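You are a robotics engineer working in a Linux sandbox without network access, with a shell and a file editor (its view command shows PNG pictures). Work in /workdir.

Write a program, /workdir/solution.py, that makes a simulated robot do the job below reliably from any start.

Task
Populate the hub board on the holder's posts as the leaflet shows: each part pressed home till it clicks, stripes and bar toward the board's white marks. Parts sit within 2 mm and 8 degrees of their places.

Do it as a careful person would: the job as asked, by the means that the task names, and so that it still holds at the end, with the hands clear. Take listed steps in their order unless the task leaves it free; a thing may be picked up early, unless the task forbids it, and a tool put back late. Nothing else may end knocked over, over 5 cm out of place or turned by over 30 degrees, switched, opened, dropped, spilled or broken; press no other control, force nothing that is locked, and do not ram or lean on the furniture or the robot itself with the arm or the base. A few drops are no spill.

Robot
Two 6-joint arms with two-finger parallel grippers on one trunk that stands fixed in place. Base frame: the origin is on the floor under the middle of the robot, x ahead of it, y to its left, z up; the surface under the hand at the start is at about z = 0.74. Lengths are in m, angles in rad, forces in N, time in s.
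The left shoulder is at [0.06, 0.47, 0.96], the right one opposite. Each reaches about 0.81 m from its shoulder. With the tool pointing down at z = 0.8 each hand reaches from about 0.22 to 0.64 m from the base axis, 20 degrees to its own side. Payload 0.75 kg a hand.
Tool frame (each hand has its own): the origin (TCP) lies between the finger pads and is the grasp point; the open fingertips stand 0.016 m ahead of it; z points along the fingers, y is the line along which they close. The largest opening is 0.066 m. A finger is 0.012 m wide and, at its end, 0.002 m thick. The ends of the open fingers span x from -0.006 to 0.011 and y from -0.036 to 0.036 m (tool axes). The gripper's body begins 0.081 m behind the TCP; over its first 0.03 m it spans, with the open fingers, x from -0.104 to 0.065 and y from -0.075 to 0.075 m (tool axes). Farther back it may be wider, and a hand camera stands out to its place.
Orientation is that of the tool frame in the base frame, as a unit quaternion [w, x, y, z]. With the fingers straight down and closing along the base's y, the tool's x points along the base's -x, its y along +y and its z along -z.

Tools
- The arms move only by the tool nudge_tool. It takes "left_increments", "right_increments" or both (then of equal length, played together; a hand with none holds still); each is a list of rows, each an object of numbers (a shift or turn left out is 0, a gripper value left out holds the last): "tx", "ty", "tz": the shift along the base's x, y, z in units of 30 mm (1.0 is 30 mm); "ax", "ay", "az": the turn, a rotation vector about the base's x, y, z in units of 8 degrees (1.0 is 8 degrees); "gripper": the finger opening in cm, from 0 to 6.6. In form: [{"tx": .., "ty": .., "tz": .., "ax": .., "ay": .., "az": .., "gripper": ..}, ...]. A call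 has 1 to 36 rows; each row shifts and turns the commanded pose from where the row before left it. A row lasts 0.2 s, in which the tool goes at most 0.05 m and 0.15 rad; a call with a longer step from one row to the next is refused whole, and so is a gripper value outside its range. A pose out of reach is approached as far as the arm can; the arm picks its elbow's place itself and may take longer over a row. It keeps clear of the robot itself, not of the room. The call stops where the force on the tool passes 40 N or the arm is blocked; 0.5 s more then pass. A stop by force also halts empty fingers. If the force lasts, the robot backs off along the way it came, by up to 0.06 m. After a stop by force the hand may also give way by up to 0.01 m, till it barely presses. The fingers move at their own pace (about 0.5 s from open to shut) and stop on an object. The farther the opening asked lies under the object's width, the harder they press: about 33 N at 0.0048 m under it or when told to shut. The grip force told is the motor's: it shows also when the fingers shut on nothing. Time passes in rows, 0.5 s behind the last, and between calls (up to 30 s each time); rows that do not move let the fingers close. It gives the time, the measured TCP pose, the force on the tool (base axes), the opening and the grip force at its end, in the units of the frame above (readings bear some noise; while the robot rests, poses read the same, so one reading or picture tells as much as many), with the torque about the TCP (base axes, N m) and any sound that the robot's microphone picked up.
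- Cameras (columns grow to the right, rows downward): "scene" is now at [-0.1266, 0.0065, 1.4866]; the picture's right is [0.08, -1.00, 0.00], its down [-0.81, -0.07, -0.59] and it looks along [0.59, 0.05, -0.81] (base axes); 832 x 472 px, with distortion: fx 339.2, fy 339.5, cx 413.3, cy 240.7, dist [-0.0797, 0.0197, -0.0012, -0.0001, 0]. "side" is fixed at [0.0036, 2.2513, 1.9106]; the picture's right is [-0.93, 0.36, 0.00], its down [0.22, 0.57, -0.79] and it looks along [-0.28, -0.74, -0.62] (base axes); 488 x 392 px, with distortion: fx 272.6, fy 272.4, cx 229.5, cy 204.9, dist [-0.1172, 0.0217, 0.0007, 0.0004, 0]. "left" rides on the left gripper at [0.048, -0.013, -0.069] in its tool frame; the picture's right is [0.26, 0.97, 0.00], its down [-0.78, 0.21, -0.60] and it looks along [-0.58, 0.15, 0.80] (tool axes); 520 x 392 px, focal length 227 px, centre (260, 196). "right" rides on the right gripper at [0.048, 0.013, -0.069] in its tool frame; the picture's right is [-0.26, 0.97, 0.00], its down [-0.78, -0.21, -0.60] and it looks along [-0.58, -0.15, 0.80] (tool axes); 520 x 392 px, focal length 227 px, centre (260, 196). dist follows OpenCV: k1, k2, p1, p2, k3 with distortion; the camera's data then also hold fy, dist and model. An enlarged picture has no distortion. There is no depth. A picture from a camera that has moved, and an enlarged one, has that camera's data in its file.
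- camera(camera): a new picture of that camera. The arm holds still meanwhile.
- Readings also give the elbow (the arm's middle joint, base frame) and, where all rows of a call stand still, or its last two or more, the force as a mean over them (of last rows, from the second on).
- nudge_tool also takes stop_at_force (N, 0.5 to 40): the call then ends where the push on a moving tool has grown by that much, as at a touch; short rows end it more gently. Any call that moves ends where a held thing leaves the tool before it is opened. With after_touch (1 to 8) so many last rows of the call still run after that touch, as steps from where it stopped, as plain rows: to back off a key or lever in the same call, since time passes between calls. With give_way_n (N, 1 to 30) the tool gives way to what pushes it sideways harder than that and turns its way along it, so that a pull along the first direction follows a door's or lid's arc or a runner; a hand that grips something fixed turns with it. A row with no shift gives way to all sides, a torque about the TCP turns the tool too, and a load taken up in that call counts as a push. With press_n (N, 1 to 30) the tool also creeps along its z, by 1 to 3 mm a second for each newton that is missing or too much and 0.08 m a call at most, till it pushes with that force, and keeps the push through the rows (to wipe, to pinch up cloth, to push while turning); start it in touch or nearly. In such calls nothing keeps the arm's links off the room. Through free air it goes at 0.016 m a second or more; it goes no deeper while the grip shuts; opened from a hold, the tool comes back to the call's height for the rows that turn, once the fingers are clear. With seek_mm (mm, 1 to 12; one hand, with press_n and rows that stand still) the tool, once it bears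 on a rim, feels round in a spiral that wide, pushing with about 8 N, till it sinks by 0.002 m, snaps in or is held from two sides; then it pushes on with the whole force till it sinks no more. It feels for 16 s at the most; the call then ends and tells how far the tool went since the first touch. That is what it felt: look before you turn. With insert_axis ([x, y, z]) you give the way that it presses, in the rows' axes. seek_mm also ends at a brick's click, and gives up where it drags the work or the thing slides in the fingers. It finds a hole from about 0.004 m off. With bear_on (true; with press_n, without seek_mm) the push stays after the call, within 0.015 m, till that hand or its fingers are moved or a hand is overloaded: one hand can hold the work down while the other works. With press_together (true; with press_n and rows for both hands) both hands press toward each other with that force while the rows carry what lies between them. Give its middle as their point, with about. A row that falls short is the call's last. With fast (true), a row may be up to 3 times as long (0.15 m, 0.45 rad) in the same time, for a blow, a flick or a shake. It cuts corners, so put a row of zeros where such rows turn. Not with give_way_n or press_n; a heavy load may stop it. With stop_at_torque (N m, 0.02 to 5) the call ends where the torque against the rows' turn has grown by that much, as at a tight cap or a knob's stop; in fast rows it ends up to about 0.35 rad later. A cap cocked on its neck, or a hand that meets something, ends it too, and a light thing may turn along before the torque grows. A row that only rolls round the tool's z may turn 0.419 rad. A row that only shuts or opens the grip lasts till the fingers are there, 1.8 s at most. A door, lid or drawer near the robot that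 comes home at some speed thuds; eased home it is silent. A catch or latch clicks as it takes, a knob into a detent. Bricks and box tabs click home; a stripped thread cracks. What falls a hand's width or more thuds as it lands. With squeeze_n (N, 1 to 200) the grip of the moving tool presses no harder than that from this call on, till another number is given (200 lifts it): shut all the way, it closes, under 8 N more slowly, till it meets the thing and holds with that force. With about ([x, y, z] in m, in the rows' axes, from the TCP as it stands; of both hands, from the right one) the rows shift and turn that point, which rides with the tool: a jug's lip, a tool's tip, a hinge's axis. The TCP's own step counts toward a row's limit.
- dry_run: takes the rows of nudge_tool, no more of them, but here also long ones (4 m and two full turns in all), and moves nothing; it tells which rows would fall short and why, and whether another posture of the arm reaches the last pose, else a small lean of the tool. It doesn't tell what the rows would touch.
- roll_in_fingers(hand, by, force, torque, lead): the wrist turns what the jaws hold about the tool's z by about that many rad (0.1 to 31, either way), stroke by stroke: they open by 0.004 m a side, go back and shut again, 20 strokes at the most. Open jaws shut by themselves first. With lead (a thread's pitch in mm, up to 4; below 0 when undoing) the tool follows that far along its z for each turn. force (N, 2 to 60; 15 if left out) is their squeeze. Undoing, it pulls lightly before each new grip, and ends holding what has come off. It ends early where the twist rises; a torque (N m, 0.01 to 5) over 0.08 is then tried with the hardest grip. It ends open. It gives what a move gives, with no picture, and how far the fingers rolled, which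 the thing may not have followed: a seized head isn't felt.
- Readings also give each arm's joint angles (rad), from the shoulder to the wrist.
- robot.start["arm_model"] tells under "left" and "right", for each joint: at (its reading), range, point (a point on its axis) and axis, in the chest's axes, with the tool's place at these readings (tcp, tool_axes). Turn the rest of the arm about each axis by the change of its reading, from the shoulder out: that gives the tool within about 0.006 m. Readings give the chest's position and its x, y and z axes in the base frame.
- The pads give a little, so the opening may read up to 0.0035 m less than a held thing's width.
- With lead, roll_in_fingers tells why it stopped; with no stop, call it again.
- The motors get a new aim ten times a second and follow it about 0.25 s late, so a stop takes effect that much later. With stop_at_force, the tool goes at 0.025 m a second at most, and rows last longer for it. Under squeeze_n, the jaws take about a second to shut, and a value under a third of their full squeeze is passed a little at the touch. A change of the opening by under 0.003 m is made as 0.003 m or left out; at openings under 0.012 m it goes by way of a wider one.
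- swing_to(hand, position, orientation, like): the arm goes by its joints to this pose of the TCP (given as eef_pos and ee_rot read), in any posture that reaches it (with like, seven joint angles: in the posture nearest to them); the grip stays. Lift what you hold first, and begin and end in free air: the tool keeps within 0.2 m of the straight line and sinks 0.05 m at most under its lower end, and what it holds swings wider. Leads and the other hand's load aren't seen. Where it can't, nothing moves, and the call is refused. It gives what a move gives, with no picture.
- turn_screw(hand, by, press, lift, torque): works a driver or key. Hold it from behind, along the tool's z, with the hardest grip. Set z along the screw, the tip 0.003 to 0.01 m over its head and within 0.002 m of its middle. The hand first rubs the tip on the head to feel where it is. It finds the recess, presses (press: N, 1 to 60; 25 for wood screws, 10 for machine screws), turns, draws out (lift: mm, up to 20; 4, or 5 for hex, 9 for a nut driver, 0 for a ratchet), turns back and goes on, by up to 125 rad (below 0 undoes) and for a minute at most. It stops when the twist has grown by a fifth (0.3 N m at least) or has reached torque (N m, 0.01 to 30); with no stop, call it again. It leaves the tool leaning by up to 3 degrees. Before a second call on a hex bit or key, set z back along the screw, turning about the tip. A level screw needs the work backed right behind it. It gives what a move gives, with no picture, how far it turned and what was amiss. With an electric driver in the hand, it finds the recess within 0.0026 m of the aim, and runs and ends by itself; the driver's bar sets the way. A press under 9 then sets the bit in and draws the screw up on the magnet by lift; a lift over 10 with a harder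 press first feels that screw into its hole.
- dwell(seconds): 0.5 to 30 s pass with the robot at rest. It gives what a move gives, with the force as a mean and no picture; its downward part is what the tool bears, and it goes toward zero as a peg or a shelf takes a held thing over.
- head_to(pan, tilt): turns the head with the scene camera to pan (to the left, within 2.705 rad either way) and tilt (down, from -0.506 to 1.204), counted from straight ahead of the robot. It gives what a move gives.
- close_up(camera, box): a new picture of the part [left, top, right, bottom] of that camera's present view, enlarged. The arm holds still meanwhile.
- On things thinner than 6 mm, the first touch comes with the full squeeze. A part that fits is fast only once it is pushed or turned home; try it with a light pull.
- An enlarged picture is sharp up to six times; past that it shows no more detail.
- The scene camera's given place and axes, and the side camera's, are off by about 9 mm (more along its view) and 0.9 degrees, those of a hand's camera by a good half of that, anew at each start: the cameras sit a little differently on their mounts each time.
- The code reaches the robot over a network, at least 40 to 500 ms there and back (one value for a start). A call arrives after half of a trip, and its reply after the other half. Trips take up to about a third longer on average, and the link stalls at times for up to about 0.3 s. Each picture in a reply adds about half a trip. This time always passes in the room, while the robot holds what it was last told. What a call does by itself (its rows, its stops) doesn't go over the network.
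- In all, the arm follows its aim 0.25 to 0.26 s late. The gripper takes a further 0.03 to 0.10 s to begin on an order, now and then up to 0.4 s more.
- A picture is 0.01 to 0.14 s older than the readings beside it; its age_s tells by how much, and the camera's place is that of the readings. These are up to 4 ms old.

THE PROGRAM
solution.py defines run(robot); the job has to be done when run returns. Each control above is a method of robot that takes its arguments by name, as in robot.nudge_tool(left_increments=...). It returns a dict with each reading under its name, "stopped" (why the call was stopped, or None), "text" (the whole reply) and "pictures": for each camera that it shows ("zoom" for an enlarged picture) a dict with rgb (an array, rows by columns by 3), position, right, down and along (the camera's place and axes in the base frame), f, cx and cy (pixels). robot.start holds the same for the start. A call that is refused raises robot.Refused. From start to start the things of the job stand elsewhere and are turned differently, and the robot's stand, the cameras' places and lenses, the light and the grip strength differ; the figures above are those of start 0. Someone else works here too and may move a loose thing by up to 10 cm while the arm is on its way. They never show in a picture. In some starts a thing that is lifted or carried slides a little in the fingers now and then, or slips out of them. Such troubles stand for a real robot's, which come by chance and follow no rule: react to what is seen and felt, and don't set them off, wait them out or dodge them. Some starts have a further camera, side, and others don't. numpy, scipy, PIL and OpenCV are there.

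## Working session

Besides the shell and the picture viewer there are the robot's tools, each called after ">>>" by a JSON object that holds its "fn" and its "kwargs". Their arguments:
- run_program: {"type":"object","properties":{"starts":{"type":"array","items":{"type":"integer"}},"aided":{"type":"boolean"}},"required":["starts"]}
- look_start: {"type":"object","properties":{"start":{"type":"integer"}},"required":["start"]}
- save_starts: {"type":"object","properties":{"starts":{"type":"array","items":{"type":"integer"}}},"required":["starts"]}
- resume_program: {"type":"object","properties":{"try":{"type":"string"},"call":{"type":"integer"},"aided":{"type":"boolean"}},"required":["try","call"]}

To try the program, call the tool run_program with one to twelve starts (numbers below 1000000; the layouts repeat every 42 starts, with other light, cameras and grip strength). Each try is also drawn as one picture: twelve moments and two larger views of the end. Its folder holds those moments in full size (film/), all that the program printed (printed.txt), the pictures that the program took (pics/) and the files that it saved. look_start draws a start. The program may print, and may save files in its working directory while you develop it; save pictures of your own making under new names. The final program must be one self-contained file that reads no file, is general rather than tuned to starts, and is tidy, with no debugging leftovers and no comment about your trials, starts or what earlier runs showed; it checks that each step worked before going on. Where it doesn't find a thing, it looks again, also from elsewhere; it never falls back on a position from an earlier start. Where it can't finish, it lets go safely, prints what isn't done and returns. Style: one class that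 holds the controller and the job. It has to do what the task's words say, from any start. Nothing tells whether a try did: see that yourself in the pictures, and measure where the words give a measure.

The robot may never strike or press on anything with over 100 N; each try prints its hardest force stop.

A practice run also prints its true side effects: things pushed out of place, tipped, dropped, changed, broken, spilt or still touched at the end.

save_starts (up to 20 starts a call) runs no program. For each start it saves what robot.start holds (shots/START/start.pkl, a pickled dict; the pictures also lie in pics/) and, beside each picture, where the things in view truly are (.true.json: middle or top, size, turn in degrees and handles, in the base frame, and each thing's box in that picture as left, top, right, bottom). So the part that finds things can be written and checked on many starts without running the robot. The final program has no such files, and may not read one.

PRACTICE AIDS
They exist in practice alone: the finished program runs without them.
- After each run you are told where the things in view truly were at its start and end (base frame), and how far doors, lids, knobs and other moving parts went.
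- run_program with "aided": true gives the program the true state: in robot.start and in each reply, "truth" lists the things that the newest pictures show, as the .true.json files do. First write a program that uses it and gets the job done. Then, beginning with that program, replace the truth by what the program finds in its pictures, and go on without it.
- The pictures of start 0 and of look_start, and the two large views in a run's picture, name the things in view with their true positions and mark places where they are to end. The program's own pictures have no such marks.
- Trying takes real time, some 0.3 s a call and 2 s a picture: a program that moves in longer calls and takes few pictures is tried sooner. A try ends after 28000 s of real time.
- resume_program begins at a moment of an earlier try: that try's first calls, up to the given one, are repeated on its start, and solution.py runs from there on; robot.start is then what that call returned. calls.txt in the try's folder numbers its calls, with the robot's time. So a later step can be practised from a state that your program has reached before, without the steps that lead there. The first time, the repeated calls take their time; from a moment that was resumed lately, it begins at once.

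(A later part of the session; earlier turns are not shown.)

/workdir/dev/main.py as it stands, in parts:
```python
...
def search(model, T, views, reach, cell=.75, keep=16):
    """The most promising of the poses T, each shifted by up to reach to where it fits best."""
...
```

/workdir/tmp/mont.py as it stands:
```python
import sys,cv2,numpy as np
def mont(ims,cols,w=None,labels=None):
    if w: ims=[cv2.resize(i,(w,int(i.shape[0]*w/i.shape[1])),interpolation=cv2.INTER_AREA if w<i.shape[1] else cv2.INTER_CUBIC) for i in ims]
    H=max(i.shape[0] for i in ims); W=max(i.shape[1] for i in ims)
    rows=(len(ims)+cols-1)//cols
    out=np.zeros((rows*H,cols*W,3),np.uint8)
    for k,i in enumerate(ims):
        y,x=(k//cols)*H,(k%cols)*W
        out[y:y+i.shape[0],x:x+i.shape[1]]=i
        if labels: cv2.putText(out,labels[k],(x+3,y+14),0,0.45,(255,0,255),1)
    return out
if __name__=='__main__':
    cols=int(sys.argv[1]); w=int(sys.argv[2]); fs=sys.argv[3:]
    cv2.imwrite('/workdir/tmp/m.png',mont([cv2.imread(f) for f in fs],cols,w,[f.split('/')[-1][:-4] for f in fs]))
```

```bash
cd /workdir; grep -n "STAGE\|PICK\|HANDOVER\|INSERT\|PUT\|TROUBLE\|GIVE UP\|inserted\|END" runs/040_start0/log.txt | cut -c1-170 | awk '{k=$3" "$4" "$5" "$6" "$7; if(k==p){c++} else {if(c) print "   ... x" c; c=0; print}; p=k}' | head -150
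```

```text
1:0 t0 STAGE calibrate {'chip': 1, 'crystal': 1, 'fuse': 4, 'small_cap': 4, 'coil': 1, 'large_cap': 1, 'jack': 1, 'host': 1, 'usb': 4}
5:69 t184 STAGE survey {'chip': 1, 'crystal': 1, 'fuse': 4, 'small_cap': 4, 'coil': 1, 'large_cap': 1, 'jack': 1, 'host': 1, 'usb': 4}
26:146 t390 STAGE bring_near {}
27:146 t390 STAGE mount_board {}
44:174 t455 STAGE survey {}
45:174 t455 STAGE bring_near {}
46:174 t455 STAGE ('chip', 0, 40) {}
47:174 t455 PICK right chip [ 258. -168.  746.] cost 12.8 own 2.8  tilt 10 hz 0.98 w 22 9.0 bite [11.17  2.82]
54:183 t482 PUT right
58:193 t522 PICK left chip [361.  -6. 756.] cost 9.5 own 3.0  tilt 0 hz 1.00 w 19 9.0 bite [15.46  0.81]
65:203 t548 HANDOVER from left cost 4.7 offer 3.6 at [378.  54. 824.] w 22
73:218 t581 INSERT right ('chip', 0, 40) cost 2.2 tilt 40 q3 0.97 travel 9.0
99:292 t722 TROUBLE the board is not where it was
101:293 t724 INSERT right ('chip', 0, 40) cost 2.1 tilt 39 q3 1.01 travel 9.0
103:305 t758 TROUBLE the board is not where it was
105:306 t760 INSERT right ('chip', 0, 40) cost 2.1 tilt 39 q3 1.01 travel 9.0
107:318 t793 TROUBLE the board is not where it was
109:319 t796 INSERT right ('chip', 0, 40) cost 2.1 tilt 39 q3 1.01 travel 9.0
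111:331 t829 TROUBLE the board is not where it was
113:332 t831 INSERT right ('chip', 0, 40) cost 2.1 tilt 39 q3 1.01 travel 9.0
115:344 t864 TROUBLE the board is not where it was
117:345 t867 INSERT right ('chip', 0, 40) cost 2.1 tilt 39 q3 1.01 travel 9.0
119:357 t900 TROUBLE the board is not where it was
121:358 t903 INSERT right ('chip', 0, 40) cost 2.1 tilt 39 q3 1.01 travel 9.0
123:370 t936 TROUBLE the board is not where it was
125:371 t938 INSERT right ('chip', 0, 40) cost 2.1 tilt 39 q3 1.01 travel 9.0
127:383 t972 TROUBLE the board is not where it was
129:384 t974 INSERT right ('chip', 0, 40) cost 2.1 tilt 39 q3 1.01 travel 9.0
131:396 t1007 TROUBLE the board is not where it was
133:397 t1010 INSERT right ('chip', 0, 40) cost 2.1 tilt 39 q3 1.01 travel 9.0
135:409 t1043 TROUBLE the board is not where it was
137:409 t1043 GIVE UP advance (('chip', 0, 40),) the board is not where it was
138:409 t1043 PUT right
143:423 t1098 STAGE ('crystal', 0, 16) {}
144:423 t1098 PICK right crystal [322. -85. 752.] cost 7.6 own 2.7  tilt 0 hz -0.00 w 10.3 9.0 bite [11.03  0.5 ]
151:432 t1118 HANDOVER from right cost 1.7 offer 1.4 at [376.  31. 800.] w 4.0
153:433 t1122 TROUBLE the right arm fell short: stopped in row 5 (right hand): the held thing left the tool; the commanded pose is now the measured one
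158:453 t1182 PICK right crystal [ 308. -142.  752.] cost 7.6 own 2.7  tilt 0 hz -0.00 w 10.3 9.0 bite [11.03  0.5 ]
165:463 t1206 HANDOVER from right cost 2.3 offer 1.9 at [330.  33. 802.] w 4.0
173:477 t1234 INSERT left ('crystal', 0, 16) cost 1.8 tilt 40 q3 1.06 travel 9.0
175:489 t1262 TROUBLE the board is not where it was
177:490 t1264 INSERT left ('crystal', 0, 16) cost 1.8 tilt 40 q3 1.07 travel 9.0
179:502 t1295 TROUBLE the board is not where it was
181:503 t1297 INSERT left ('crystal', 0, 16) cost 1.8 tilt 40 q3 1.07 travel 9.0
183:515 t1328 TROUBLE the board is not where it was
185:516 t1330 INSERT left ('crystal', 0, 16) cost 1.8 tilt 40 q3 1.06 travel 9.0
187:528 t1364 TROUBLE the board is not where it was
189:529 t1366 INSERT left ('crystal', 0, 16) cost 1.8 tilt 40 q3 1.06 travel 9.0
191:541 t1397 TROUBLE the board is not where it was
193:542 t1400 INSERT left ('crystal', 0, 16) cost 1.8 tilt 40 q3 1.06 travel 9.0
195:554 t1430 TROUBLE the board is not where it was
197:555 t1433 INSERT left ('crystal', 0, 16) cost 1.8 tilt 40 q3 1.06 travel 9.0
203:572 t1474 TROUBLE the board is not where it was
205:573 t1476 INSERT left ('crystal', 0, 16) cost 9.4 tilt 40 q3 1.03 travel 9.0
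222:615 t1553   inserted True 1
224:615 t1553 STAGE ('fuse', -14, -23) {}
225:615 t1553 PICK right fuse [ 443. -236.  744.] cost 5.2 own 3.1  tilt 50 hz -0.77 w 4.0 9.0 bite [17.82  1.98]
232:624 t1575 INSERT right ('fuse', -14, -23) cost 2.6 tilt 41 q3 1.40 travel 9.0
241:644 t1618   inserted True 2
243:644 t1618 STAGE ('fuse', 14, -23) {}
244:644 t1618 PICK left fuse [344.  30. 752.] cost 10.0 own 4.2  tilt 0 hz -0.00 w 8.4 9.0 bite [6.07 0.92]
251:655 t1645 HANDOVER from left cost 3.3 offer 3.0 at [378.  13. 800.] w 4.0
259:671 t1680 INSERT right ('fuse', 14, -23) cost 1.2 tilt 29 q3 1.41 travel 9.0
268:694 t1726   inserted True 3
270:694 t1726 STAGE ('fuse', -42, -23) {}
271:694 t1726 PICK left fuse [441. 138. 752.] cost 12.1 own 6.2  tilt 0 hz -0.00 w 8.4 4.0 bite [6.07 0.92]
278:705 t1753 HANDOVER from left cost 6.4 offer 5.9 at [332. -32. 800.] w 4.0
286:721 t1789 INSERT right ('fuse', -42, -23) cost 1.4 tilt 29 q3 1.07 travel 9.0
295:742 t1837   inserted True 4
297:742 t1837 STAGE ('fuse', 42, -23) {}
298:742 t1837 PICK left fuse [611. 180. 742.] cost 17.5 own 7.5 rough tilt 30 hz -0.09 w 14.0 9.0 bite [6.19 0.24]
304:754 t1873 PUT left
308:764 t1921 PICK left fuse [349.  31. 752.] cost 10.0 own 4.2  tilt 0 hz -0.00 w 8.4 9.0 bite [6.07 0.92]
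315:776 t1948 HANDOVER from left cost 3.3 offer 2.9 at [368.  60. 799.] w 8.4
323:790 t1977 INSERT right ('fuse', 42, -23) cost 1.6 tilt 10 q3 1.18 travel 9.0
332:813 t2027   inserted True 5
334:813 t2027 STAGE ('small_cap', -14, -4) {}
335:813 t2027 PICK right small_cap [ 519. -252.  744.] cost 9.0 own 2.5  tilt 0 hz -0.00 w 7.9 9.0 bite [10.58  0.  ]
342:821 t2047 HANDOVER from right cost 3.9 offer 3.0 at [376. -58. 823.] w 7.9
350:835 t2077 INSERT left ('small_cap', -14, -4) cost 1.6 tilt 31 q3 1.24 travel 9.0
363:863 t2129   inserted True 6
365:863 t2129 STAGE ('small_cap', 14, -4) {}
366:863 t2129 PICK left small_cap [309.  67. 754.] cost 9.0 own 2.5  tilt 0 hz -0.00 w 7.9 9.0 bite [10.58  0.  ]
373:871 t2148 HANDOVER from left cost 3.9 offer 3.7 at [339.   7. 805.] w 7.9
381:886 t2185 INSERT right ('small_cap', 14, -4) cost 6.5 tilt 43 q3 0.69 travel 9.0
391:921 t2262 TROUBLE a place cannot be looked at
393:923 t2266 INSERT right ('small_cap', 14, -4) cost 7.7 tilt 40 q3 0.64 travel 9.0
424:1024 t2454 TROUBLE the held small_cap is not made out
426:1026 t2460 INSERT right ('small_cap', 14, -4) cost 2.4 tilt 50 q3 1.35 travel 9.0
449:1106 t2611 TROUBLE a small_cap does not go into its holes
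451:1107 t2613 PUT right
455:1116 t2651 PICK right small_cap [ 328. -124.  754.] cost 9.8 own 2.5  tilt 0 hz -0.00 w 7.9 9.0 bite [10.58  0.  ]
456:1119 t2664 TROUBLE a small_cap is not where it was
459:1126 t2677 PICK right small_cap [ 329. -130.  754.] cost 9.8 own 2.5  tilt 0 hz -0.00 w 7.9 9.0 bite [10.58  0.  ]
466:1136 t2702 HANDOVER from right cost 6.3 offer 5.5 at [360. -49. 799.] w 7.9
468:1144 t2724 TROUBLE a small_cap cannot be handed over as it is held
470:1146 t2728 PUT right
474:1157 t2772 PICK left small_cap [338.  35. 754.] cost 9.4 own 2.3  tilt 0 hz -0.00 w 7.9 9.0 bite [11.72  0.  ]
475:1160 t2786 TROUBLE a small_cap is not where it was
483:1191 t2936 PICK left small_cap [358. 138. 762.] cost 10.7 own 2.5  tilt 0 hz -0.00 w 7.9 9.0 bite [10.58  0.  ]
490:1202 t2963 HANDOVER from left cost 4.7 offer 4.2 at [332. -37. 806.] w 7.9
498:1216 t2991 INSERT right ('small_cap', 14, -4) cost 4.9 tilt 7 q3 0.81 travel 9.0
508:1246 t3059 TROUBLE a place cannot be looked at
510:1246 t3059 GIVE UP advance (('small_cap', 14, -4),) a place cannot be looked at
511:1246 t3059 PUT right
516:1257 t3091 STAGE ('small_cap', -42, -4) {}
517:1257 t3091 PICK right small_cap [ 362. -120.  762.] cost 9.0 own 3.2  tilt 0 hz -0.00 w 7.9 9.0 bite [7.71 0.  ]
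524:1266 t3114 HANDOVER from right cost 2.4 offer 2.0 at [330.  -9. 802.] w 7.9
532:1281 t3147 INSERT left ('small_cap', -42, -4) cost 2.4 tilt 20 q3 1.23 travel 9.0
545:1311 t3211   inserted True 7
547:1311 t3211 STAGE ('small_cap', 42, -4) {}
548:1311 t3211 PICK right small_cap [338. -35. 754.] cost 11.1 own 4.3  tilt 0 hz -0.00 w 7.9 6.0 bite [6.16 0.  ]
555:1324 t3247 HANDOVER from right cost 3.6 offer 3.1 at [358.  39. 798.] w 7.9
562:1338 t3276 TROUBLE the right arm fell short: out of reach
576:1374 t3325 GIVE UP advance (('small_cap', 42, -4),) the right arm fell short: out of reach
577:1374 t3325 PUT left
579:1375 t3327 TROUBLE the right arm fell short: out of reach
584:1384 t3339 GIVE UP stand_clear () the right arm fell short: out of reach
585:1384 t3339 STAGE ('large_cap', -30, 17) {}
586:1384 t3339 PUT left
588:1385 t3340 TROUBLE the right arm fell short: out of reach
603:1424 t3393 GIVE UP advance (('large_cap', -30, 17),) the right arm fell short: out of reach
604:1424 t3393 PUT left
609:1435 t3426 STAGE ('coil', 30, 17) {}
610:1435 t3426 PICK right coil [ 548. -165.  756.] cost 9.4 own 3.7  tilt 0 hz -0.00 w 12 9.0 bite [13.32  0.  ]
617:1443 t3440 HANDOVER from right cost 3.8 offer 3.5 at [370.  35. 803.] w 12
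625:1457 t3467 INSERT left ('coil', 30, 17) cost 1.6 tilt 40 q3 1.12 travel 9.0
632:1479 t3517 TROUBLE a coil does not go into its holes
634:1481 t3521 PUT left
638:1490 t3539 PICK left coil [351. 123. 764.] cost 6.2 own 2.0  tilt 10 hz 0.17 w 12 9.0 bite [12.53  0.  ]
645:1500 t3565 HANDOVER from left cost 1.7 offer 1.3 at [377. -34. 801.] w 12
653:1515 t3594 INSERT right ('coil', 30, 17) cost 1.0 tilt 20 q3 1.17 travel 9.0
690:1638 t3843 TROUBLE a coil does not go into its holes
692:1640 t3847 INSERT right ('coil', 30, 17) cost 1.0 tilt 23 q3 1.23 travel 9.0
717:1710 t3977   inserted True 8
720:1712 t3986 END 8
```

```bash
cd /workdir; sed -n '73,100p;195,223p' runs/040_start0/log.txt | cut -c1-260
```

```text
218 t581 INSERT right ('chip', 0, 40) cost 2.2 tilt 40 q3 0.97 travel 9.0
224 t600   hold r chip True views 2 share 0.67 len 220 d [ 0.62 -0.24 -1.07] rot [-0.01  0.01  0.  ] mid [-1.57 -0.35 14.98] gap 20.7 bite [22.04  0.37]
224 t600   board d [-0.5  -0.05  1.27] [ 0.55 -3.86  0.63] share 0.55 | tips [-1.64  1.01  6.57] rot [ 0.01 -0.01 -0.01]
227 t608   settle r 1.1 -0.2,0.1,-0.8 1.1,0.1,0.9 0.1,0.1,0.9
229 t612   feel 0.8,0.6,-0.3/0/6N -0.7,0.3,-4.6/-2/3N
233 t616   hold r chip True views 2 share 0.58 len 233 d [-0.5   0.27  0.06] rot [ 0.01 -0.09 -0.  ] mid [-2.07 -0.08 15.04] gap 20.7 bite [20.71  1.03]
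233 t616   board d [ 0.99 -1.31  0.09] [ 1.91  0.54 -5.33] share 0.51 | tips [-2.38 -0.68 -5.16] rot [-0.08  0.01  0.01]
236 t624   settle r 1.1 0.6,2.0,4.1 -0.8,0.1,-0.6
238 t628   feel 0.1,2.3,-0.5/1/7N -0.4,-0.7,-4.7/2/5N
241 t629   hold r chip True views 2 share 0.67 len 218 d [ 0.08 -0.06  0.45] rot [0.01 0.08 0.01] mid [-1.99 -0.15 15.49] gap 20.7 bite [17.88  0.27]
241 t629   board d [ 1.28 -0.21 -0.97] [ 1.85  3.87 -5.83] share 0.57 | tips [-2.53  0.47 -3.86] rot [0.08 0.01 0.01]
244 t637   settle r 1.1 1.0,0.6,3.8 -0.4,-0.2,0.2
245 t639   feel 1.7,0.2,-2.7/1/3N
248 t640   hold r chip True views 2 share 0.66 len 219 d [ 0.3   0.12 -0.47] rot [-0.01 -0.   -0.01] mid [-1.69 -0.03 15.02] gap 20.7 bite [21.24  0.39]
248 t640   board d [ 0.94 -0.55  0.03] [-2.06 -1.93 -1.29] share 0.53 | tips [-1.98  2.12 -2.79] rot [ 0.   -0.01 -0.  ]
253 t653   settle r 1.1 1.8,3.6,6.6 -0.7,0.2,2.3 0.3,0.3,1.3 -0.7,0.2,-0.1
254 t655   feel 0.6,0.5,-3.8/3/2N
258 t657   hold r chip True views 2 share 0.64 len 223 d [-0.22 -0.17  0.46] rot [0.03 0.   0.02] mid [-1.91 -0.2  15.48] gap 20.7 bite [18.24  0.39]
258 t657   board d [ 0.15 -1.42  0.28] [-0.12  1.41 -4.52] share 0.56 | tips [-2.76  2.12 -4.25] rot [0.   0.03 0.  ]
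262 t667   settle r 1.1 1.1,4.3,6.4 0.0,1.7,3.3 -0.3,0.2,0.3
267 t677   feel 0.9,1.5,1.0/4/8N 1.7,2.2,1.4/3/6N 0.0,0.7,0.8/5/7N 0.2,0.7,0.7/4/7N 1.2,-2.7,-3.7/-2/4N
271 t680   hold r chip True views 2 share 0.64 len 223 d [ 0.11 -0.06  0.04] rot [-0.01  0.01 -0.01] mid [-1.8  -0.26 15.52] gap 20.7 bite [18.41  0.36]
271 t680   board d [ 1.17 -1.02  0.07] [-1.25  0.43 -3.76] share 0.55 | tips [ 0.06  2.05 -4.47] rot [0.03 0.01 0.  ]
274 t687   settle r 1.1 0.3,0.7,1.6 -0.4,-0.4,0.7
282 t704   feel 0.1,2.0,0.6/7/7N -0.6,0.9,-0.5/5/7N -0.0,0.0,-1.0/6/6N -1.1,-0.8,-1.0/6/7N -0.6,-0.3,-0.8/3/6N 1.3,1.7,-0.1/8/7N -1.1,-0.8,-1.3/7/6N -0.7,-0.2,-1.2/8/7N
292 t722   board d [ 2.5  -2.75  0.  ] [-0.92 -0.5  17.99] share 0.23 | tips [ 361.5  -219.88  164.54] rot [ 0.    1.01 -2.96]
292 t722 TROUBLE the board is not where it was
292 t722 CK real 829
554 t1430 TROUBLE the board is not where it was
554 t1430 CK real 1488
555 t1433 INSERT left ('crystal', 0, 16) cost 1.8 tilt 40 q3 1.06 travel 9.0
561 t1450   hold l crystal True views 2 share 0.56 len 141 d [1.49 0.03 2.44] rot [-0.03 -0.   -0.01] mid [12.6   0.03 21.88] gap 2.6 bite [0.34 0.95]
561 t1450   board d [ 2.87 -2.53  2.41] [ 6.52 -6.13 -1.29] share 0.31 | tips [ 0.74 -5.14  3.78] rot [-0.02  0.    0.02]
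562 t1454   settle l 1.1 0.1,0.1,0.5
563 t1455   feel 1.1,-1.1,-2.9/3/3N
572 t1474   board d [-1.92 -0.61  0.  ] [ -6.57   6.08 -14.64] share 0.29 | tips [-369.87 -226.37  165.18] rot [-0.49 -0.61 -1.44]
572 t1474 TROUBLE the board is not where it was
572 t1474 CK real 1528
573 t1476 INSERT left ('crystal', 0, 16) cost 9.4 tilt 40 q3 1.03 travel 9.0
579 t1488   hold l crystal True views 2 share 0.60 len 121 d [ 0.89 -0.34 -1.85] rot [ 0.   -0.02  0.01] mid [13.49 -0.31 20.02] gap 2.6 bite [2.65 1.28]
579 t1488   board d [-1.56  2.75 -1.75] [-2.45  1.38  2.87] share 0.33 | tips [-1.86  2.62  9.91] rot [-0.01  0.03 -0.02]
582 t1497   settle l 1.1 -0.4,1.0,-0.5 0.1,-0.8,1.4 -0.1,-0.3,0.9
584 t1501   feel 1.6,-1.3,-0.2/-2/6N -0.5,-0.3,-2.9/-6/3N
588 t1505   hold l crystal True views 2 share 0.48 len 127 d [-0.31  0.29  0.49] rot [-0.01  0.09 -0.01] mid [13.18 -0.02 20.51] gap 2.6 bite [1.97 0.11]
588 t1505   board d [ 1.36  0.08 -1.18] [ 1.48 -1.52 -1.55] share 0.51 | tips [ 1.84  0.19 -2.15] rot [-0.  -0.1  0. ]
592 t1515   settle l 1.1 1.3,-0.1,2.5 0.1,0.2,1.2 -0.2,0.2,0.5
600 t1530   feel 1.8,-1.3,1.0/2/7N 1.1,0.2,0.8/6/9N 1.9,-0.6,0.9/5/6N 1.6,-0.3,0.7/9/8N 0.6,-0.5,0.8/5/8N 0.0,-0.4,0.7/10/8N 0.6,-0.6,0.7/7/7N 0.5,-0.8,0.6/9/8N
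603 t1532   hold l crystal True views 2 share 0.51 len 128 d [0.15 0.01 0.62] rot [ 0.01 -0.03  0.01] mid [13.33 -0.01 21.14] gap 2.6 bite [0.73 0.  ]
603 t1532   board d [-0.5  -1.3   0.14] [-0.4  -1.28  5.54] share 0.65 | tips [-1.25 -1.63 -0.14] rot [-0.03  0.06 -0.01]
606 t1540   settle l 1.1 -1.3,0.7,-1.1 0.4,0.1,-0.4
608 t1544   feel 0.7,-1.8,-0.2/-3/6N -1.3,0.9,-2.8/-1/5N
611 t1546   hold l crystal True views 2 share 0.50 len 129 d [ 0.02  0.08 -0.04] rot [-0.01 -0.01 -0.01] mid [13.35  0.07 21.1 ] gap 2.6 bite [0.64 0.  ]
611 t1546   board d [-0.98 -0.9  -0.12] [0.06 0.43 3.85] share 0.6 | tips [-0.42  0.03 -2.92] rot [0.01 0.02 0.01]
613 t1550 TEXT heard: snap
613 t1550   press way 2.4 -0.7,0.6,0.2/6N -0.7,1.0,-0.9/10N
615 t1553   inserted True 1
615 t1553 CK real 1662
```

```bash
cd /workdir; cat > tmp/ins.py <<'E'
import re,sys,glob
for f in sorted(glob.glob(f'/workdir/runs/{sys.argv[1]}_start*/log.txt')):
    cur=None
    for l in open(f):
        w=l.split()
        if len(w)<3 or not w[1].startswith('t'): continue
        if w[2]=='INSERT':
            m=re.search(r"INSERT (\w+) \('(\w+)', (-?\d+), (-?\d+)\) cost ([\d.]+) tilt (\d+) q3 ([\d.]+)",l); cur=dict(n=w[0],t=int(w[1][1:]),d=m.groups(),taps=[],meas=0,set=0)
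        elif cur and w[2]=='feel': cur['taps'].append(len(w)-3)
        elif cur and w[2]=='settle': cur['set']+=len(w)-5
        elif cur and w[2]=='board' and w[3]=='d': cur['meas']+=1
        elif cur and w[2] in('inserted','TROUBLE'):
            if cur['meas']>1 or w[2]=='inserted' or 'board is not' not in l:
                print(f.split('/')[-2][9:],cur['n'],cur['d'][0][0],*cur['d'][1:],'|',int(w[1][1:])-cur['t'],'s set',cur['set'],'taps',cur['taps'],'' if w[2]=='inserted' else ' '.join(w[3:])[:40])
            cur=None
E
python tmp/ins.py 040
```

```text
0 218 r chip 0 40 2.2 40 0.97 | 141 s set 16 taps [2, 2, 1, 1, 5, 8] the board is not where it was
0 555 l crystal 0 16 1.8 40 1.06 | 41 s set 1 taps [1] the board is not where it was
0 573 l crystal 0 16 9.4 40 1.03 | 77 s set 8 taps [2, 8, 2] 
0 624 r fuse -14 -23 2.6 41 1.40 | 43 s set 2 taps [2] 
0 671 r fuse 14 -23 1.2 29 1.41 | 46 s set 1 taps [2] 
0 721 r fuse -42 -23 1.4 29 1.07 | 48 s set 6 taps [1] 
0 790 r fuse 42 -23 1.6 10 1.18 | 50 s set 3 taps [5] 
0 835 l small_cap -14 -4 1.6 31 1.24 | 52 s set 6 taps [2, 4] 
0 886 r small_cap 14 -4 6.5 43 0.69 | 77 s set 6 taps [8, 8] a place cannot be looked at
0 923 r small_cap 14 -4 7.7 40 0.64 | 188 s set 19 taps [8, 8, 8, 8, 8, 8, 2] the held small_cap is not made out
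0 1026 r small_cap 14 -4 2.4 50 1.35 | 151 s set 15 taps [8, 8, 8, 8, 8] a small_cap does not go into its holes
0 1216 r small_cap 14 -4 4.9 7 0.81 | 68 s set 7 taps [1, 8] a place cannot be looked at
0 1281 l small_cap -42 -4 2.4 20 1.23 | 64 s set 2 taps [8, 1] 
0 1457 l coil 30 17 1.6 40 1.12 | 50 s set 3 taps [8] a coil does not go into its holes
0 1515 r coil 30 17 1.0 20 1.17 | 249 s set 28 taps [8, 4, 8, 3, 8, 4, 8, 3, 8] a coil does not go into its holes
0 1640 r coil 30 17 1.0 23 1.23 | 130 s set 14 taps [5, 8, 6, 8, 2] 
10 344 l chip 0 40 2.2 40 0.99 | 54 s set 7 taps [2, 2] 
10 466 l crystal 0 16 4.5 39 0.99 | 36 s set 4 taps [1] 
10 514 l fuse 42 -23 2.3 34 1.00 | 30 s set 2 taps [1] 
10 571 l fuse 14 -23 1.3 38 1.11 | 57 s set 6 taps [3] 
10 662 l fuse -14 -23 1.8 20 1.16 | 100 s set 7 taps [8, 4, 7] 
10 743 l fuse -42 -23 1.8 6 1.00 | 55 s set 3 taps [3] 
10 780 r small_cap 42 -4 2.2 42 1.25 | 26 s set 0 taps [] a small_cap does not go into its holes
10 855 r small_cap 42 -4 10.8 30 0.97 | 49 s set 9 taps [2, 3] a small_cap does not go into its holes
10 999 l small_cap 14 -4 3.7 20 0.96 | 36 s set 3 taps [8] a place cannot be looked at
10 1019 l small_cap 14 -4 5.1 16 0.73 | 5 s set 0 taps [] a place cannot be looked at
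10 1025 l small_cap 14 -4 5.1 16 0.73 | 31 s set 4 taps [3] 
10 1083 l small_cap -14 -4 1.6 28 1.10 | 46 s set 8 taps [1] 
10 1137 l small_cap -42 -4 4.1 54 1.26 | 31 s set 1 taps [4] 
10 1185 l coil 30 17 1.1 40 1.14 | 10 s set 0 taps [] a place cannot be looked at
10 1190 l coil 30 17 1.1 40 1.14 | 5 s set 0 taps [] a place cannot be looked at
10 1195 l coil 30 17 1.1 40 1.14 | 5 s set 0 taps [] a place cannot be looked at
10 1200 l coil 30 17 1.1 40 1.14 | 6 s set 0 taps [] a place cannot be looked at
10 1205 l coil 30 17 1.1 40 1.14 | 5 s set 0 taps [] a place cannot be looked at
10 1210 l coil 30 17 1.1 40 1.14 | 5 s set 0 taps [] a place cannot be looked at
10 1215 l coil 30 17 1.1 40 1.14 | 4 s set 0 taps [] a place cannot be looked at
10 1219 l coil 30 17 1.1 40 1.14 | 5 s set 0 taps [] a place cannot be looked at
10 1224 l coil 30 17 1.1 40 1.14 | 5 s set 0 taps [] a place cannot be looked at
10 1229 l coil 30 17 1.1 40 1.14 | 5 s set 0 taps [] a place cannot be looked at
10 1234 l coil 30 17 1.1 40 1.14 | 5 s set 0 taps [] a place cannot be looked at
10 1239 l coil 30 17 1.1 40 1.14 | 5 s set 0 taps [] a place cannot be looked at
10 1285 l large_cap -30 17 2.0 40 1.47 | 45 s set 3 taps [6] 
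10 1359 l jack 37 41 5.6 50 0.79 | 54 s set 7 taps [2] 
10 1466 l host -37 41 3.2 39 1.04 | 28 s set 1 taps [1] 
10 1514 l usb 42 -42 0.7 30 1.09 | 43 s set 2 taps [4] 
10 1570 l usb 14 -42 0.7 32 1.21 | 31 s set 2 taps [1] 
10 1618 r usb -14 -42 2.6 37 0.82 | 78 s set 8 taps [4, 7] 
10 1749 l usb -42 -42 1.1 19 1.27 | 38 s set 4 taps [1] 
11 231 l chip 0 40 2.6 39 1.01 | 74 s set 9 taps [1, 7, 2] 
11 330 l crystal 0 16 2.0 40 1.08 | 35 s set 5 taps [2] 
11 434 r fuse 42 -23 3.5 42 1.09 | 31 s set 2 taps [2] the right arm fell short: stopped in row
11 1422 l small_cap -14 -4 3.8 40 1.39 | 45 s set 3 taps [2] the board is not where it was
11 1542 l small_cap -42 -4 3.2 36 1.24 | 14 s set 0 taps [] a small_cap does not go into its holes
2 302 l chip 0 40 4.2 21 1.22 | 53 s set 6 taps [1, 2] the left arm fell short: stopped in row 
24 274 l chip 0 40 11.2 40 0.68 | 75 s set 12 taps [1, 1, 2, 1, 3] a chip does not go into its holes
24 365 l chip 0 40 3.0 44 0.96 | 29 s set 9 taps [] the left hand does not get to its place
24 382 l chip 0 40 3.9 40 0.85 | 24 s set 1 taps [1] the left arm fell short: stopped in row 
31 230 l chip 0 40 4.1 25 0.94 | 42 s set 4 taps [1] 
31 307 l crystal 0 16 1.6 42 1.17 | 45 s set 4 taps [7] 
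31 441 l fuse 14 -23 3.3 40 1.37 | 67 s set 8 taps [8, 1] 
31 604 l fuse -42 -23 3.3 44 1.52 | 28 s set 1 taps [1] 
31 676 l small_cap 42 -4 1.8 33 1.06 | 31 s set 2 taps [1] 
31 746 l small_cap 14 -4 2.1 39 1.14 | 43 s set 4 taps [2] 
31 825 l small_cap -14 -4 2.6 23 1.28 | 39 s set 6 taps [2] 
31 931 l small_cap -42 -4 1.5 15 1.28 | 94 s set 6 taps [8, 8, 8] a small_cap does not go into its holes
31 1047 l small_cap -42 -4 6.0 2 0.91 | 250 s set 35 taps [8, 8, 8, 8, 8, 8] a place cannot be looked at
31 1203 l coil 30 17 5.7 27 0.72 | 13 s set 0 taps [] a coil does not go into its holes
31 1248 l coil 30 17 1.8 30 1.05 | 125 s set 14 taps [1, 8, 3, 8, 3] 
31 1364 l large_cap -30 17 1.3 18 1.14 | 27 s set 2 taps [1] 
31 1456 l jack 37 41 1.4 40 1.01 | 35 s set 9 taps [] the left hand does not get to its place
31 1473 l jack 37 41 1.3 40 1.03 | 29 s set 5 taps [2] 
31 1528 l host -37 41 1.1 30 1.27 | 71 s set 7 taps [8, 4] 
31 1596 l usb 42 -42 0.7 34 1.32 | 32 s set 2 taps [1] 
31 1645 l usb 14 -42 0.9 31 1.35 | 38 s set 2 taps [1] 
31 1718 l usb -14 -42 0.4 9 1.16 | 51 s set 6 taps [3] 
31 1799 l usb -42 -42 0.8 31 1.48 | 39 s set 1 taps [5] 
33 313 l chip 0 40 2.1 39 0.97 | 29 s set 3 taps [1] 
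33 375 l crystal 0 16 2.0 41 0.99 | 33 s set 1 taps [5] 
33 419 r fuse 42 -23 2.4 39 1.09 | 85 s set 9 taps [8, 8, 4] 
33 496 l fuse 14 -23 1.7 31 1.12 | 28 s set 1 taps [2] the left arm fell short: stopped in row 
7 232 r chip 0 40 2.6 10 1.02 | 72 s set 10 taps [4, 3] 
7 374 l fuse -42 -23 3.6 27 0.85 | 108 s set 17 taps [3, 2, 8, 4] 
7 463 l fuse -14 -23 4.8 39 0.84 | 44 s set 4 taps [2] 
7 578 r fuse 14 -23 3.0 21 1.55 | 90 s set 6 taps [8, 8, 7] 
7 766 r fuse 42 -23 0.9 19 1.60 | 98 s set 14 taps [8, 8, 1] 
7 832 r small_cap -42 -4 3.0 41 1.64 | 58 s set 6 taps [8, 2] 
7 911 r small_cap -14 -4 1.6 41 1.19 | 60 s set 6 taps [8, 1] 
7 993 r small_cap 14 -4 1.4 32 1.54 | 39 s set 2 taps [8] a small_cap does not go into its holes
7 1035 r small_cap 14 -4 3.4 43 1.75 | 50 s set 2 taps [8, 3] the held small_cap is not made out
7 1064 r small_cap 14 -4 8.1 48 1.75 | 55 s set 4 taps [8, 8] a small_cap does not go into its holes
7 1182 r small_cap 42 -4 1.7 42 1.59 | 36 s set 4 taps [1] 
7 1258 r large_cap -30 17 2.3 50 1.72 | 32 s set 2 taps [1] 
7 1282 r coil 30 17 0.5 1 1.12 | 173 s set 18 taps [8, 8, 8, 8, 4] 
7 1409 r host -37 41 0.7 31 1.15 | 36 s set 5 taps [1] 
7 1467 r jack 37 41 1.7 32 1.45 | 29 s set 1 taps [1] 
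7 1510 r usb -42 -42 1.3 10 1.22 | 45 s set 1 taps [2] 
7 1563 r usb -14 -42 0.5 20 1.51 | 41 s set 3 taps [1] 
7 1615 l usb 14 -42 2.8 50 0.92 | 58 s set 5 taps [3] the board is not where it was
7 1641 l usb 14 -42 2.6 50 0.95 | 77 s set 11 taps [8, 3] 
7 1730 r usb 42 -42 0.6 9 1.54 | 65 s set 7 taps [7] 
```

```bash
cd /workdir; sed -n '373,450p' runs/040_start0/log.txt | cut -c1-215 | grep -v "settle\|CK real"
```

```text
871 t2148 HANDOVER from left cost 3.9 offer 3.7 at [339.   7. 805.] w 7.9
879 t2173   hold l small_cap True views 2 share 0.69 len 121 d [ 0.18 -0.04 -0.42] rot [ 0.02 -0.01 -0.01] mid [ 7.38  0.02 13.74] gap 6.7 bite [10.44  0.  ]
879 t2173   last fit 0.69
883 t2180   closed gap 6.3 for 7.9 err [ 1.6  -0.58  0.2 ] [-0.  0.  0.]
886 t2185   hold r small_cap True views 1 share 0.54 len 61 d [ 1.13  0.13 -0.92] rot [-0.36  0.06 -0.41] mid [10.53  0.15 17.73] gap 6.3 bite [12.33  0.  ]
886 t2185 INSERT right ('small_cap', 14, -4) cost 6.5 tilt 43 q3 0.69 travel 9.0
893 t2205   hold r small_cap True views 2 share 0.58 len 82 d [-0.08 -0.03 -0.03] rot [ 0.09 -0.03  0.1 ] mid [10.45  0.12 17.71] gap 6.3 bite [12.39  0.  ]
893 t2205   board d [-0.03 -0.36 -0.19] [ 1.07 -1.1  -2.27] share 0.6 | tips [-2.43  2.56  8.4 ] rot [ 0.03 -0.   -0.14]
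903 t2228   feel 1.1,2.7,-0.1/4/6N 0.3,0.2,-0.1/-0/6N -0.6,-0.6,-0.2/5/7N 0.5,1.0,-0.1/0/4N -0.0,0.1,-0.0/4/6N -0.2,-0.1,0.0/4/7N -0.1,-0.3,-0.1/5/7N 0.4,0.5,-0.0/8/6N
907 t2232   hold r small_cap True views 2 share 0.56 len 90 d [ 0.15 -0.1  -0.12] rot [-0.12 -0.03 -0.2 ] mid [10.6   0.02 17.58] gap 6.3 bite [11.  0.]
907 t2232   board d [ 0.65  0.86 -0.17] [0.15 0.24 0.88] share 0.54 | tips [-0.7  -1.33 -0.28] rot [ 0.04 -0.05  0.24]
920 t2260   feel 0.5,1.3,0.1/3/7N -0.2,0.8,0.1/2/7N -1.1,-0.0,-0.0/8/6N -0.2,0.7,-0.0/-2/5N -1.0,0.3,-0.2/5/7N -0.3,-0.8,-0.0/8/7N 0.2,0.9,-0.0/-0/4N 0.4,1.0,-0.1/1/7N
921 t2262   board d [0. 0. 0.] [0. 0. 0.] share [] | tips [-0.71  0.39  0.04] rot [ 0.   -0.01  0.  ]
921 t2262 TROUBLE a place cannot be looked at
923 t2266 INSERT right ('small_cap', 14, -4) cost 7.7 tilt 40 q3 0.64 travel 9.0
928 t2271   hold r small_cap True views 2 share 0.61 len 93 d [-0.   -0.15 -0.21] rot [0.03 0.09 0.04] mid [10.6  -0.13 17.37] gap 6.3 bite [12.67  0.  ]
928 t2271   board d [0.3  0.16 0.31] [ 0.43  0.23 -0.16] share 0.61 | tips [-2.64 -0.3  10.32] rot [-0.07  0.06 -0.04]
937 t2292   feel 0.5,0.6,-0.4/9/7N -0.7,0.4,-0.5/9/7N -0.0,0.8,-0.4/8/6N 1.5,0.3,-0.2/5/6N 0.2,-0.1,-0.5/4/6N -0.4,-0.4,-0.4/5/8N 0.5,-0.3,-0.3/4/7N 0.5,-0.3,-0.3/4/8N
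940 t2293   hold r small_cap True views 2 share 0.52 len 89 d [-0.02 -0.07  0.  ] rot [0.16 0.01 0.26] mid [10.57 -0.19 17.37] gap 6.3 bite [12.97  0.  ]
940 t2293   board d [-0.41  0.45 -0.16] [-0.13  0.2   1.4 ] share 0.55 | tips [-0.58 -0.12 -0.28] rot [ 0.03  0.07 -0.29]
951 t2319   feel -0.1,0.2,-0.4/3/8N 0.3,1.1,-0.5/1/10N 0.2,1.2,-0.5/2/8N -0.1,0.2,-0.4/5/6N -0.0,0.1,-0.4/3/8N 1.3,1.3,-0.2/4/5N 0.3,1.0,-0.2/2/5N -0.6,-0.2,-0.6/3/6N
954 t2320   hold r small_cap True views 2 share 0.51 len 88 d [-0.09  0.    0.  ] rot [-0.04 -0.03 -0.1 ] mid [10.48 -0.19 17.38] gap 6.3 bite [13.06  0.  ]
954 t2320   board d [-0.1   0.34 -0.09] [ 0.24 -1.2  -0.17] share 0.57 | tips [ 0.11 -1.16 -0.37] rot [ 0.02 -0.04  0.11]
965 t2345   feel 1.8,0.4,-0.2/3/9N -0.2,1.1,-0.2/5/7N 0.1,0.7,-0.1/4/7N 0.5,0.8,-0.3/4/7N -0.2,0.4,-0.3/8/7N 0.2,0.9,-0.5/8/6N 0.1,-0.2,-0.4/4/6N -0.4,-0.8,-0.3/3/8N
968 t2346   hold r small_cap True views 2 share 0.48 len 86 d [-0.15 -0.07  0.16] rot [0.06 0.03 0.08] mid [10.34 -0.26 17.54] gap 6.3 bite [13.13  0.  ]
968 t2346   board d [ 0.05  0.32 -0.15] [ 2.31 -1.06  1.77] share 0.54 | tips [-0.02 -0.95 -0.19] rot [-0.01  0.03 -0.1 ]
981 t2376   feel 0.3,0.4,-0.3/2/10N 0.2,0.6,-0.3/4/9N 0.5,0.3,-0.5/7/7N 0.1,0.8,-0.4/5/7N 0.1,0.2,-0.3/5/9N 0.3,0.1,-0.3/2/8N 0.0,1.3,-0.3/6/7N 0.6,1.5,-0.5/4/4N
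984 t2377   hold r small_cap True views 2 share 0.53 len 88 d [ 0.13  0.15 -0.6 ] rot [-0.02  0.01  0.02] mid [10.46 -0.12 16.94] gap 6.3 bite [14.09  0.  ]
984 t2377   board d [-0.22 -0.35  0.22] [-1.12  0.87 -1.48] share 0.6 | tips [-1.75  0.03 -0.28] rot [0.02 0.04 0.  ]
995 t2402   feel 0.9,0.5,-0.5/2/9N 0.8,0.8,-0.3/-1/8N 0.6,0.5,-0.3/2/7N -0.1,-0.1,-0.3/-1/6N -0.2,0.9,-0.4/-0/6N 0.2,2.0,-0.3/2/4N -0.1,0.3,-0.4/-3/6N 1.1,0.6,-0.4/-2/6N
998 t2404   hold r small_cap True views 2 share 0.51 len 88 d [-0.05  0.02 -0.15] rot [-0.07  0.03 -0.09] mid [10.41 -0.1  16.79] gap 6.3 bite [14.9  0. ]
998 t2404   board d [-0.08  0.26  0.13] [-0.71  0.82  0.41] share 0.56 | tips [-0.68 -0.22 -0.31] rot [-0.02  0.    0.1 ]
1011 t2433   feel 0.4,1.1,-0.4/2/6N -0.4,1.8,-0.4/4/7N 0.3,0.4,-0.4/5/7N 0.6,0.6,-0.5/3/8N 0.5,0.8,-0.5/3/5N 0.4,0.3,-0.5/3/7N -0.0,-0.1,-0.4/6/7N -0.9,0.1,-0.6/7/8N
1014 t2435   hold r small_cap True views 2 share 0.57 len 94 d [ 0.1   0.02 -0.24] rot [0.31 0.02 0.28] mid [10.51 -0.08 16.55] gap 6.3 bite [14.86  0.  ]
1014 t2435   board d [-0.52 -0.02  0.14] [-0.18  0.96 -1.03] share 0.55 | tips [-0.28 -1.44 -0.33] rot [-0.    0.01 -0.41]
1021 t2452   feel 0.6,2.6,-0.4/-0/7N -0.5,-1.4,-2.9/-2/6N
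1024 t2454   hold r small_cap False views 2 share 0.29 len 81 d [0. 0. 0.] rot [-0.  0. -0.] mid [10.51 -0.08 16.55] gap 6.3 bite [14.86  0.  ]
1024 t2454   board d [ 0.31 -0.33 -0.39] [0.29 0.07 0.98] share 0.62 | tips [ 0.22 -0.04 -3.11] rot [ 0.02  0.01 -0.  ]
1024 t2454 TROUBLE the held small_cap is not made out
1026 t2460 INSERT right ('small_cap', 14, -4) cost 2.4 tilt 50 q3 1.35 travel 9.0
1031 t2466   hold r small_cap True views 2 share 0.62 len 99 d [-0.33 -0.11  0.47] rot [ 0.03 -0.    0.02] mid [10.18 -0.19 17.02] gap 6.3 bite [14.69  0.  ]
1031 t2466   board d [ 1.5 -0.9  0.2] [ 3.07  0.91 -0.61] share 0.59 | tips [-2.09  2.92  6.17] rot [ 0.   -0.   -0.04]
1041 t2489   feel 0.9,1.5,-0.3/8/7N 0.2,1.6,-0.3/5/5N 1.1,1.7,-0.3/2/4N -1.0,-0.7,-0.5/3/7N -0.7,-1.3,-0.4/6/6N -0.2,0.6,-0.4/4/7N 0.3,0.1,-0.4/5/7N 0.3,0.5,-0.3/2/6N
1044 t2490   hold r small_cap True views 2 share 0.45 len 113 d [ 0.08  0.03 -0.47] rot [-0.24  0.05 -0.22] mid [10.26 -0.16 16.55] gap 6.7 bite [15.87  0.  ]
1044 t2490   board d [-0.21  0.24  0.1 ] [-2.24 -0.58 -2.01] share 0.59 | tips [-0.57 -1.08 -0.25] rot [-0.04 -0.    0.32]
1058 t2522   feel 1.1,0.6,-0.3/1/6N 0.1,0.8,-0.2/4/10N 0.5,1.4,-0.4/6/8N -0.5,0.1,-0.3/-1/7N -0.3,0.6,-0.4/4/8N 0.3,1.6,-0.2/5/4N -0.4,1.2,-0.5/4/5N -0.4,-0.5,-0.2/4/8N
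1061 t2524   hold r small_cap True views 2 share 0.51 len 101 d [ 0.05  0.15 -0.27] rot [-0.08 -0.03 -0.06] mid [10.3  -0.01 16.28] gap 6.7 bite [16.39  0.  ]
1061 t2524   board d [-0.14  0.25 -0.18] [-1.53  0.   -2.2 ] share 0.58 | tips [ 0.03 -0.62 -0.32] rot [ 0.05 -0.01  0.11]
1073 t2551   feel 1.2,1.6,-0.1/4/7N -0.3,-0.1,0.0/2/7N -0.0,-0.2,0.1/5/8N -0.7,0.5,-0.1/3/8N -0.3,0.4,-0.2/-1/5N -0.4,0.4,-0.2/-0/7N 0.6,1.0,-0.0/0/5N -0.1,0.3,-0.2/-2/5N
1076 t2553   hold r small_cap True views 2 share 0.49 len 94 d [-0.05  0.07 -0.05] rot [-0.11 -0.02 -0.11] mid [10.26  0.06 16.23] gap 6.7 bite [16.46  0.  ]
1076 t2553   board d [ 0.3   0.03 -0.18] [-0.98 -0.73  0.32] share 0.53 | tips [-0.21 -0.82 -0.28] rot [ 0.02 -0.01  0.15]
1088 t2580   feel 0.3,1.6,-0.2/4/7N -0.3,0.6,-0.1/6/7N 0.2,0.2,-0.1/6/7N 0.2,0.6,-0.2/5/8N 0.2,0.2,-0.1/6/7N 0.5,0.8,-0.1/4/4N -0.5,0.4,-0.1/12/6N -0.8,0.1,0.1/11/6N
1091 t2581   hold r small_cap True views 2 share 0.51 len 98 d [ 0.01 -0.11 -0.14] rot [0.21 0.01 0.19] mid [10.27 -0.05 16.1 ] gap 6.7 bite [16.63  0.  ]
1091 t2581   board d [0.1  0.19 0.29] [-0.17 -0.4   0.37] share 0.51 | tips [-0.43 -1.39 -0.26] rot [ 0.    0.02 -0.28]
1102 t2606   feel 0.7,0.9,-0.1/1/7N 0.5,1.7,-0.5/7/7N 0.1,0.8,-0.4/7/7N 0.2,-0.1,-0.3/2/8N 0.2,0.3,-0.3/6/6N 0.3,1.2,-0.1/4/4N -0.8,-0.3,-0.4/5/8N 0.4,-0.5,-0.3/1/7N
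1105 t2608   hold r small_cap True views 2 share 0.55 len 96 d [-0.09  0.35 -0.12] rot [-0.24  0.01 -0.22] mid [10.18  0.3  15.97] gap 6.7 bite [16.92  0.  ]
1105 t2608   board d [-0.18 -0.39  0.2 ] [ 0.09  0.89 -1.97] share 0.59 | tips [ 0.03  0.36 -0.68] rot [ 0.01 -0.01  0.33]
1106 t2611 TROUBLE a small_cap does not go into its holes
```

```bash
cd /workdir; python tmp/mont.py 3 560 runs/040_start0/f{0893,0907,0940,0954,1014,1044}_hold.jpg
```

```text
(no output)
```

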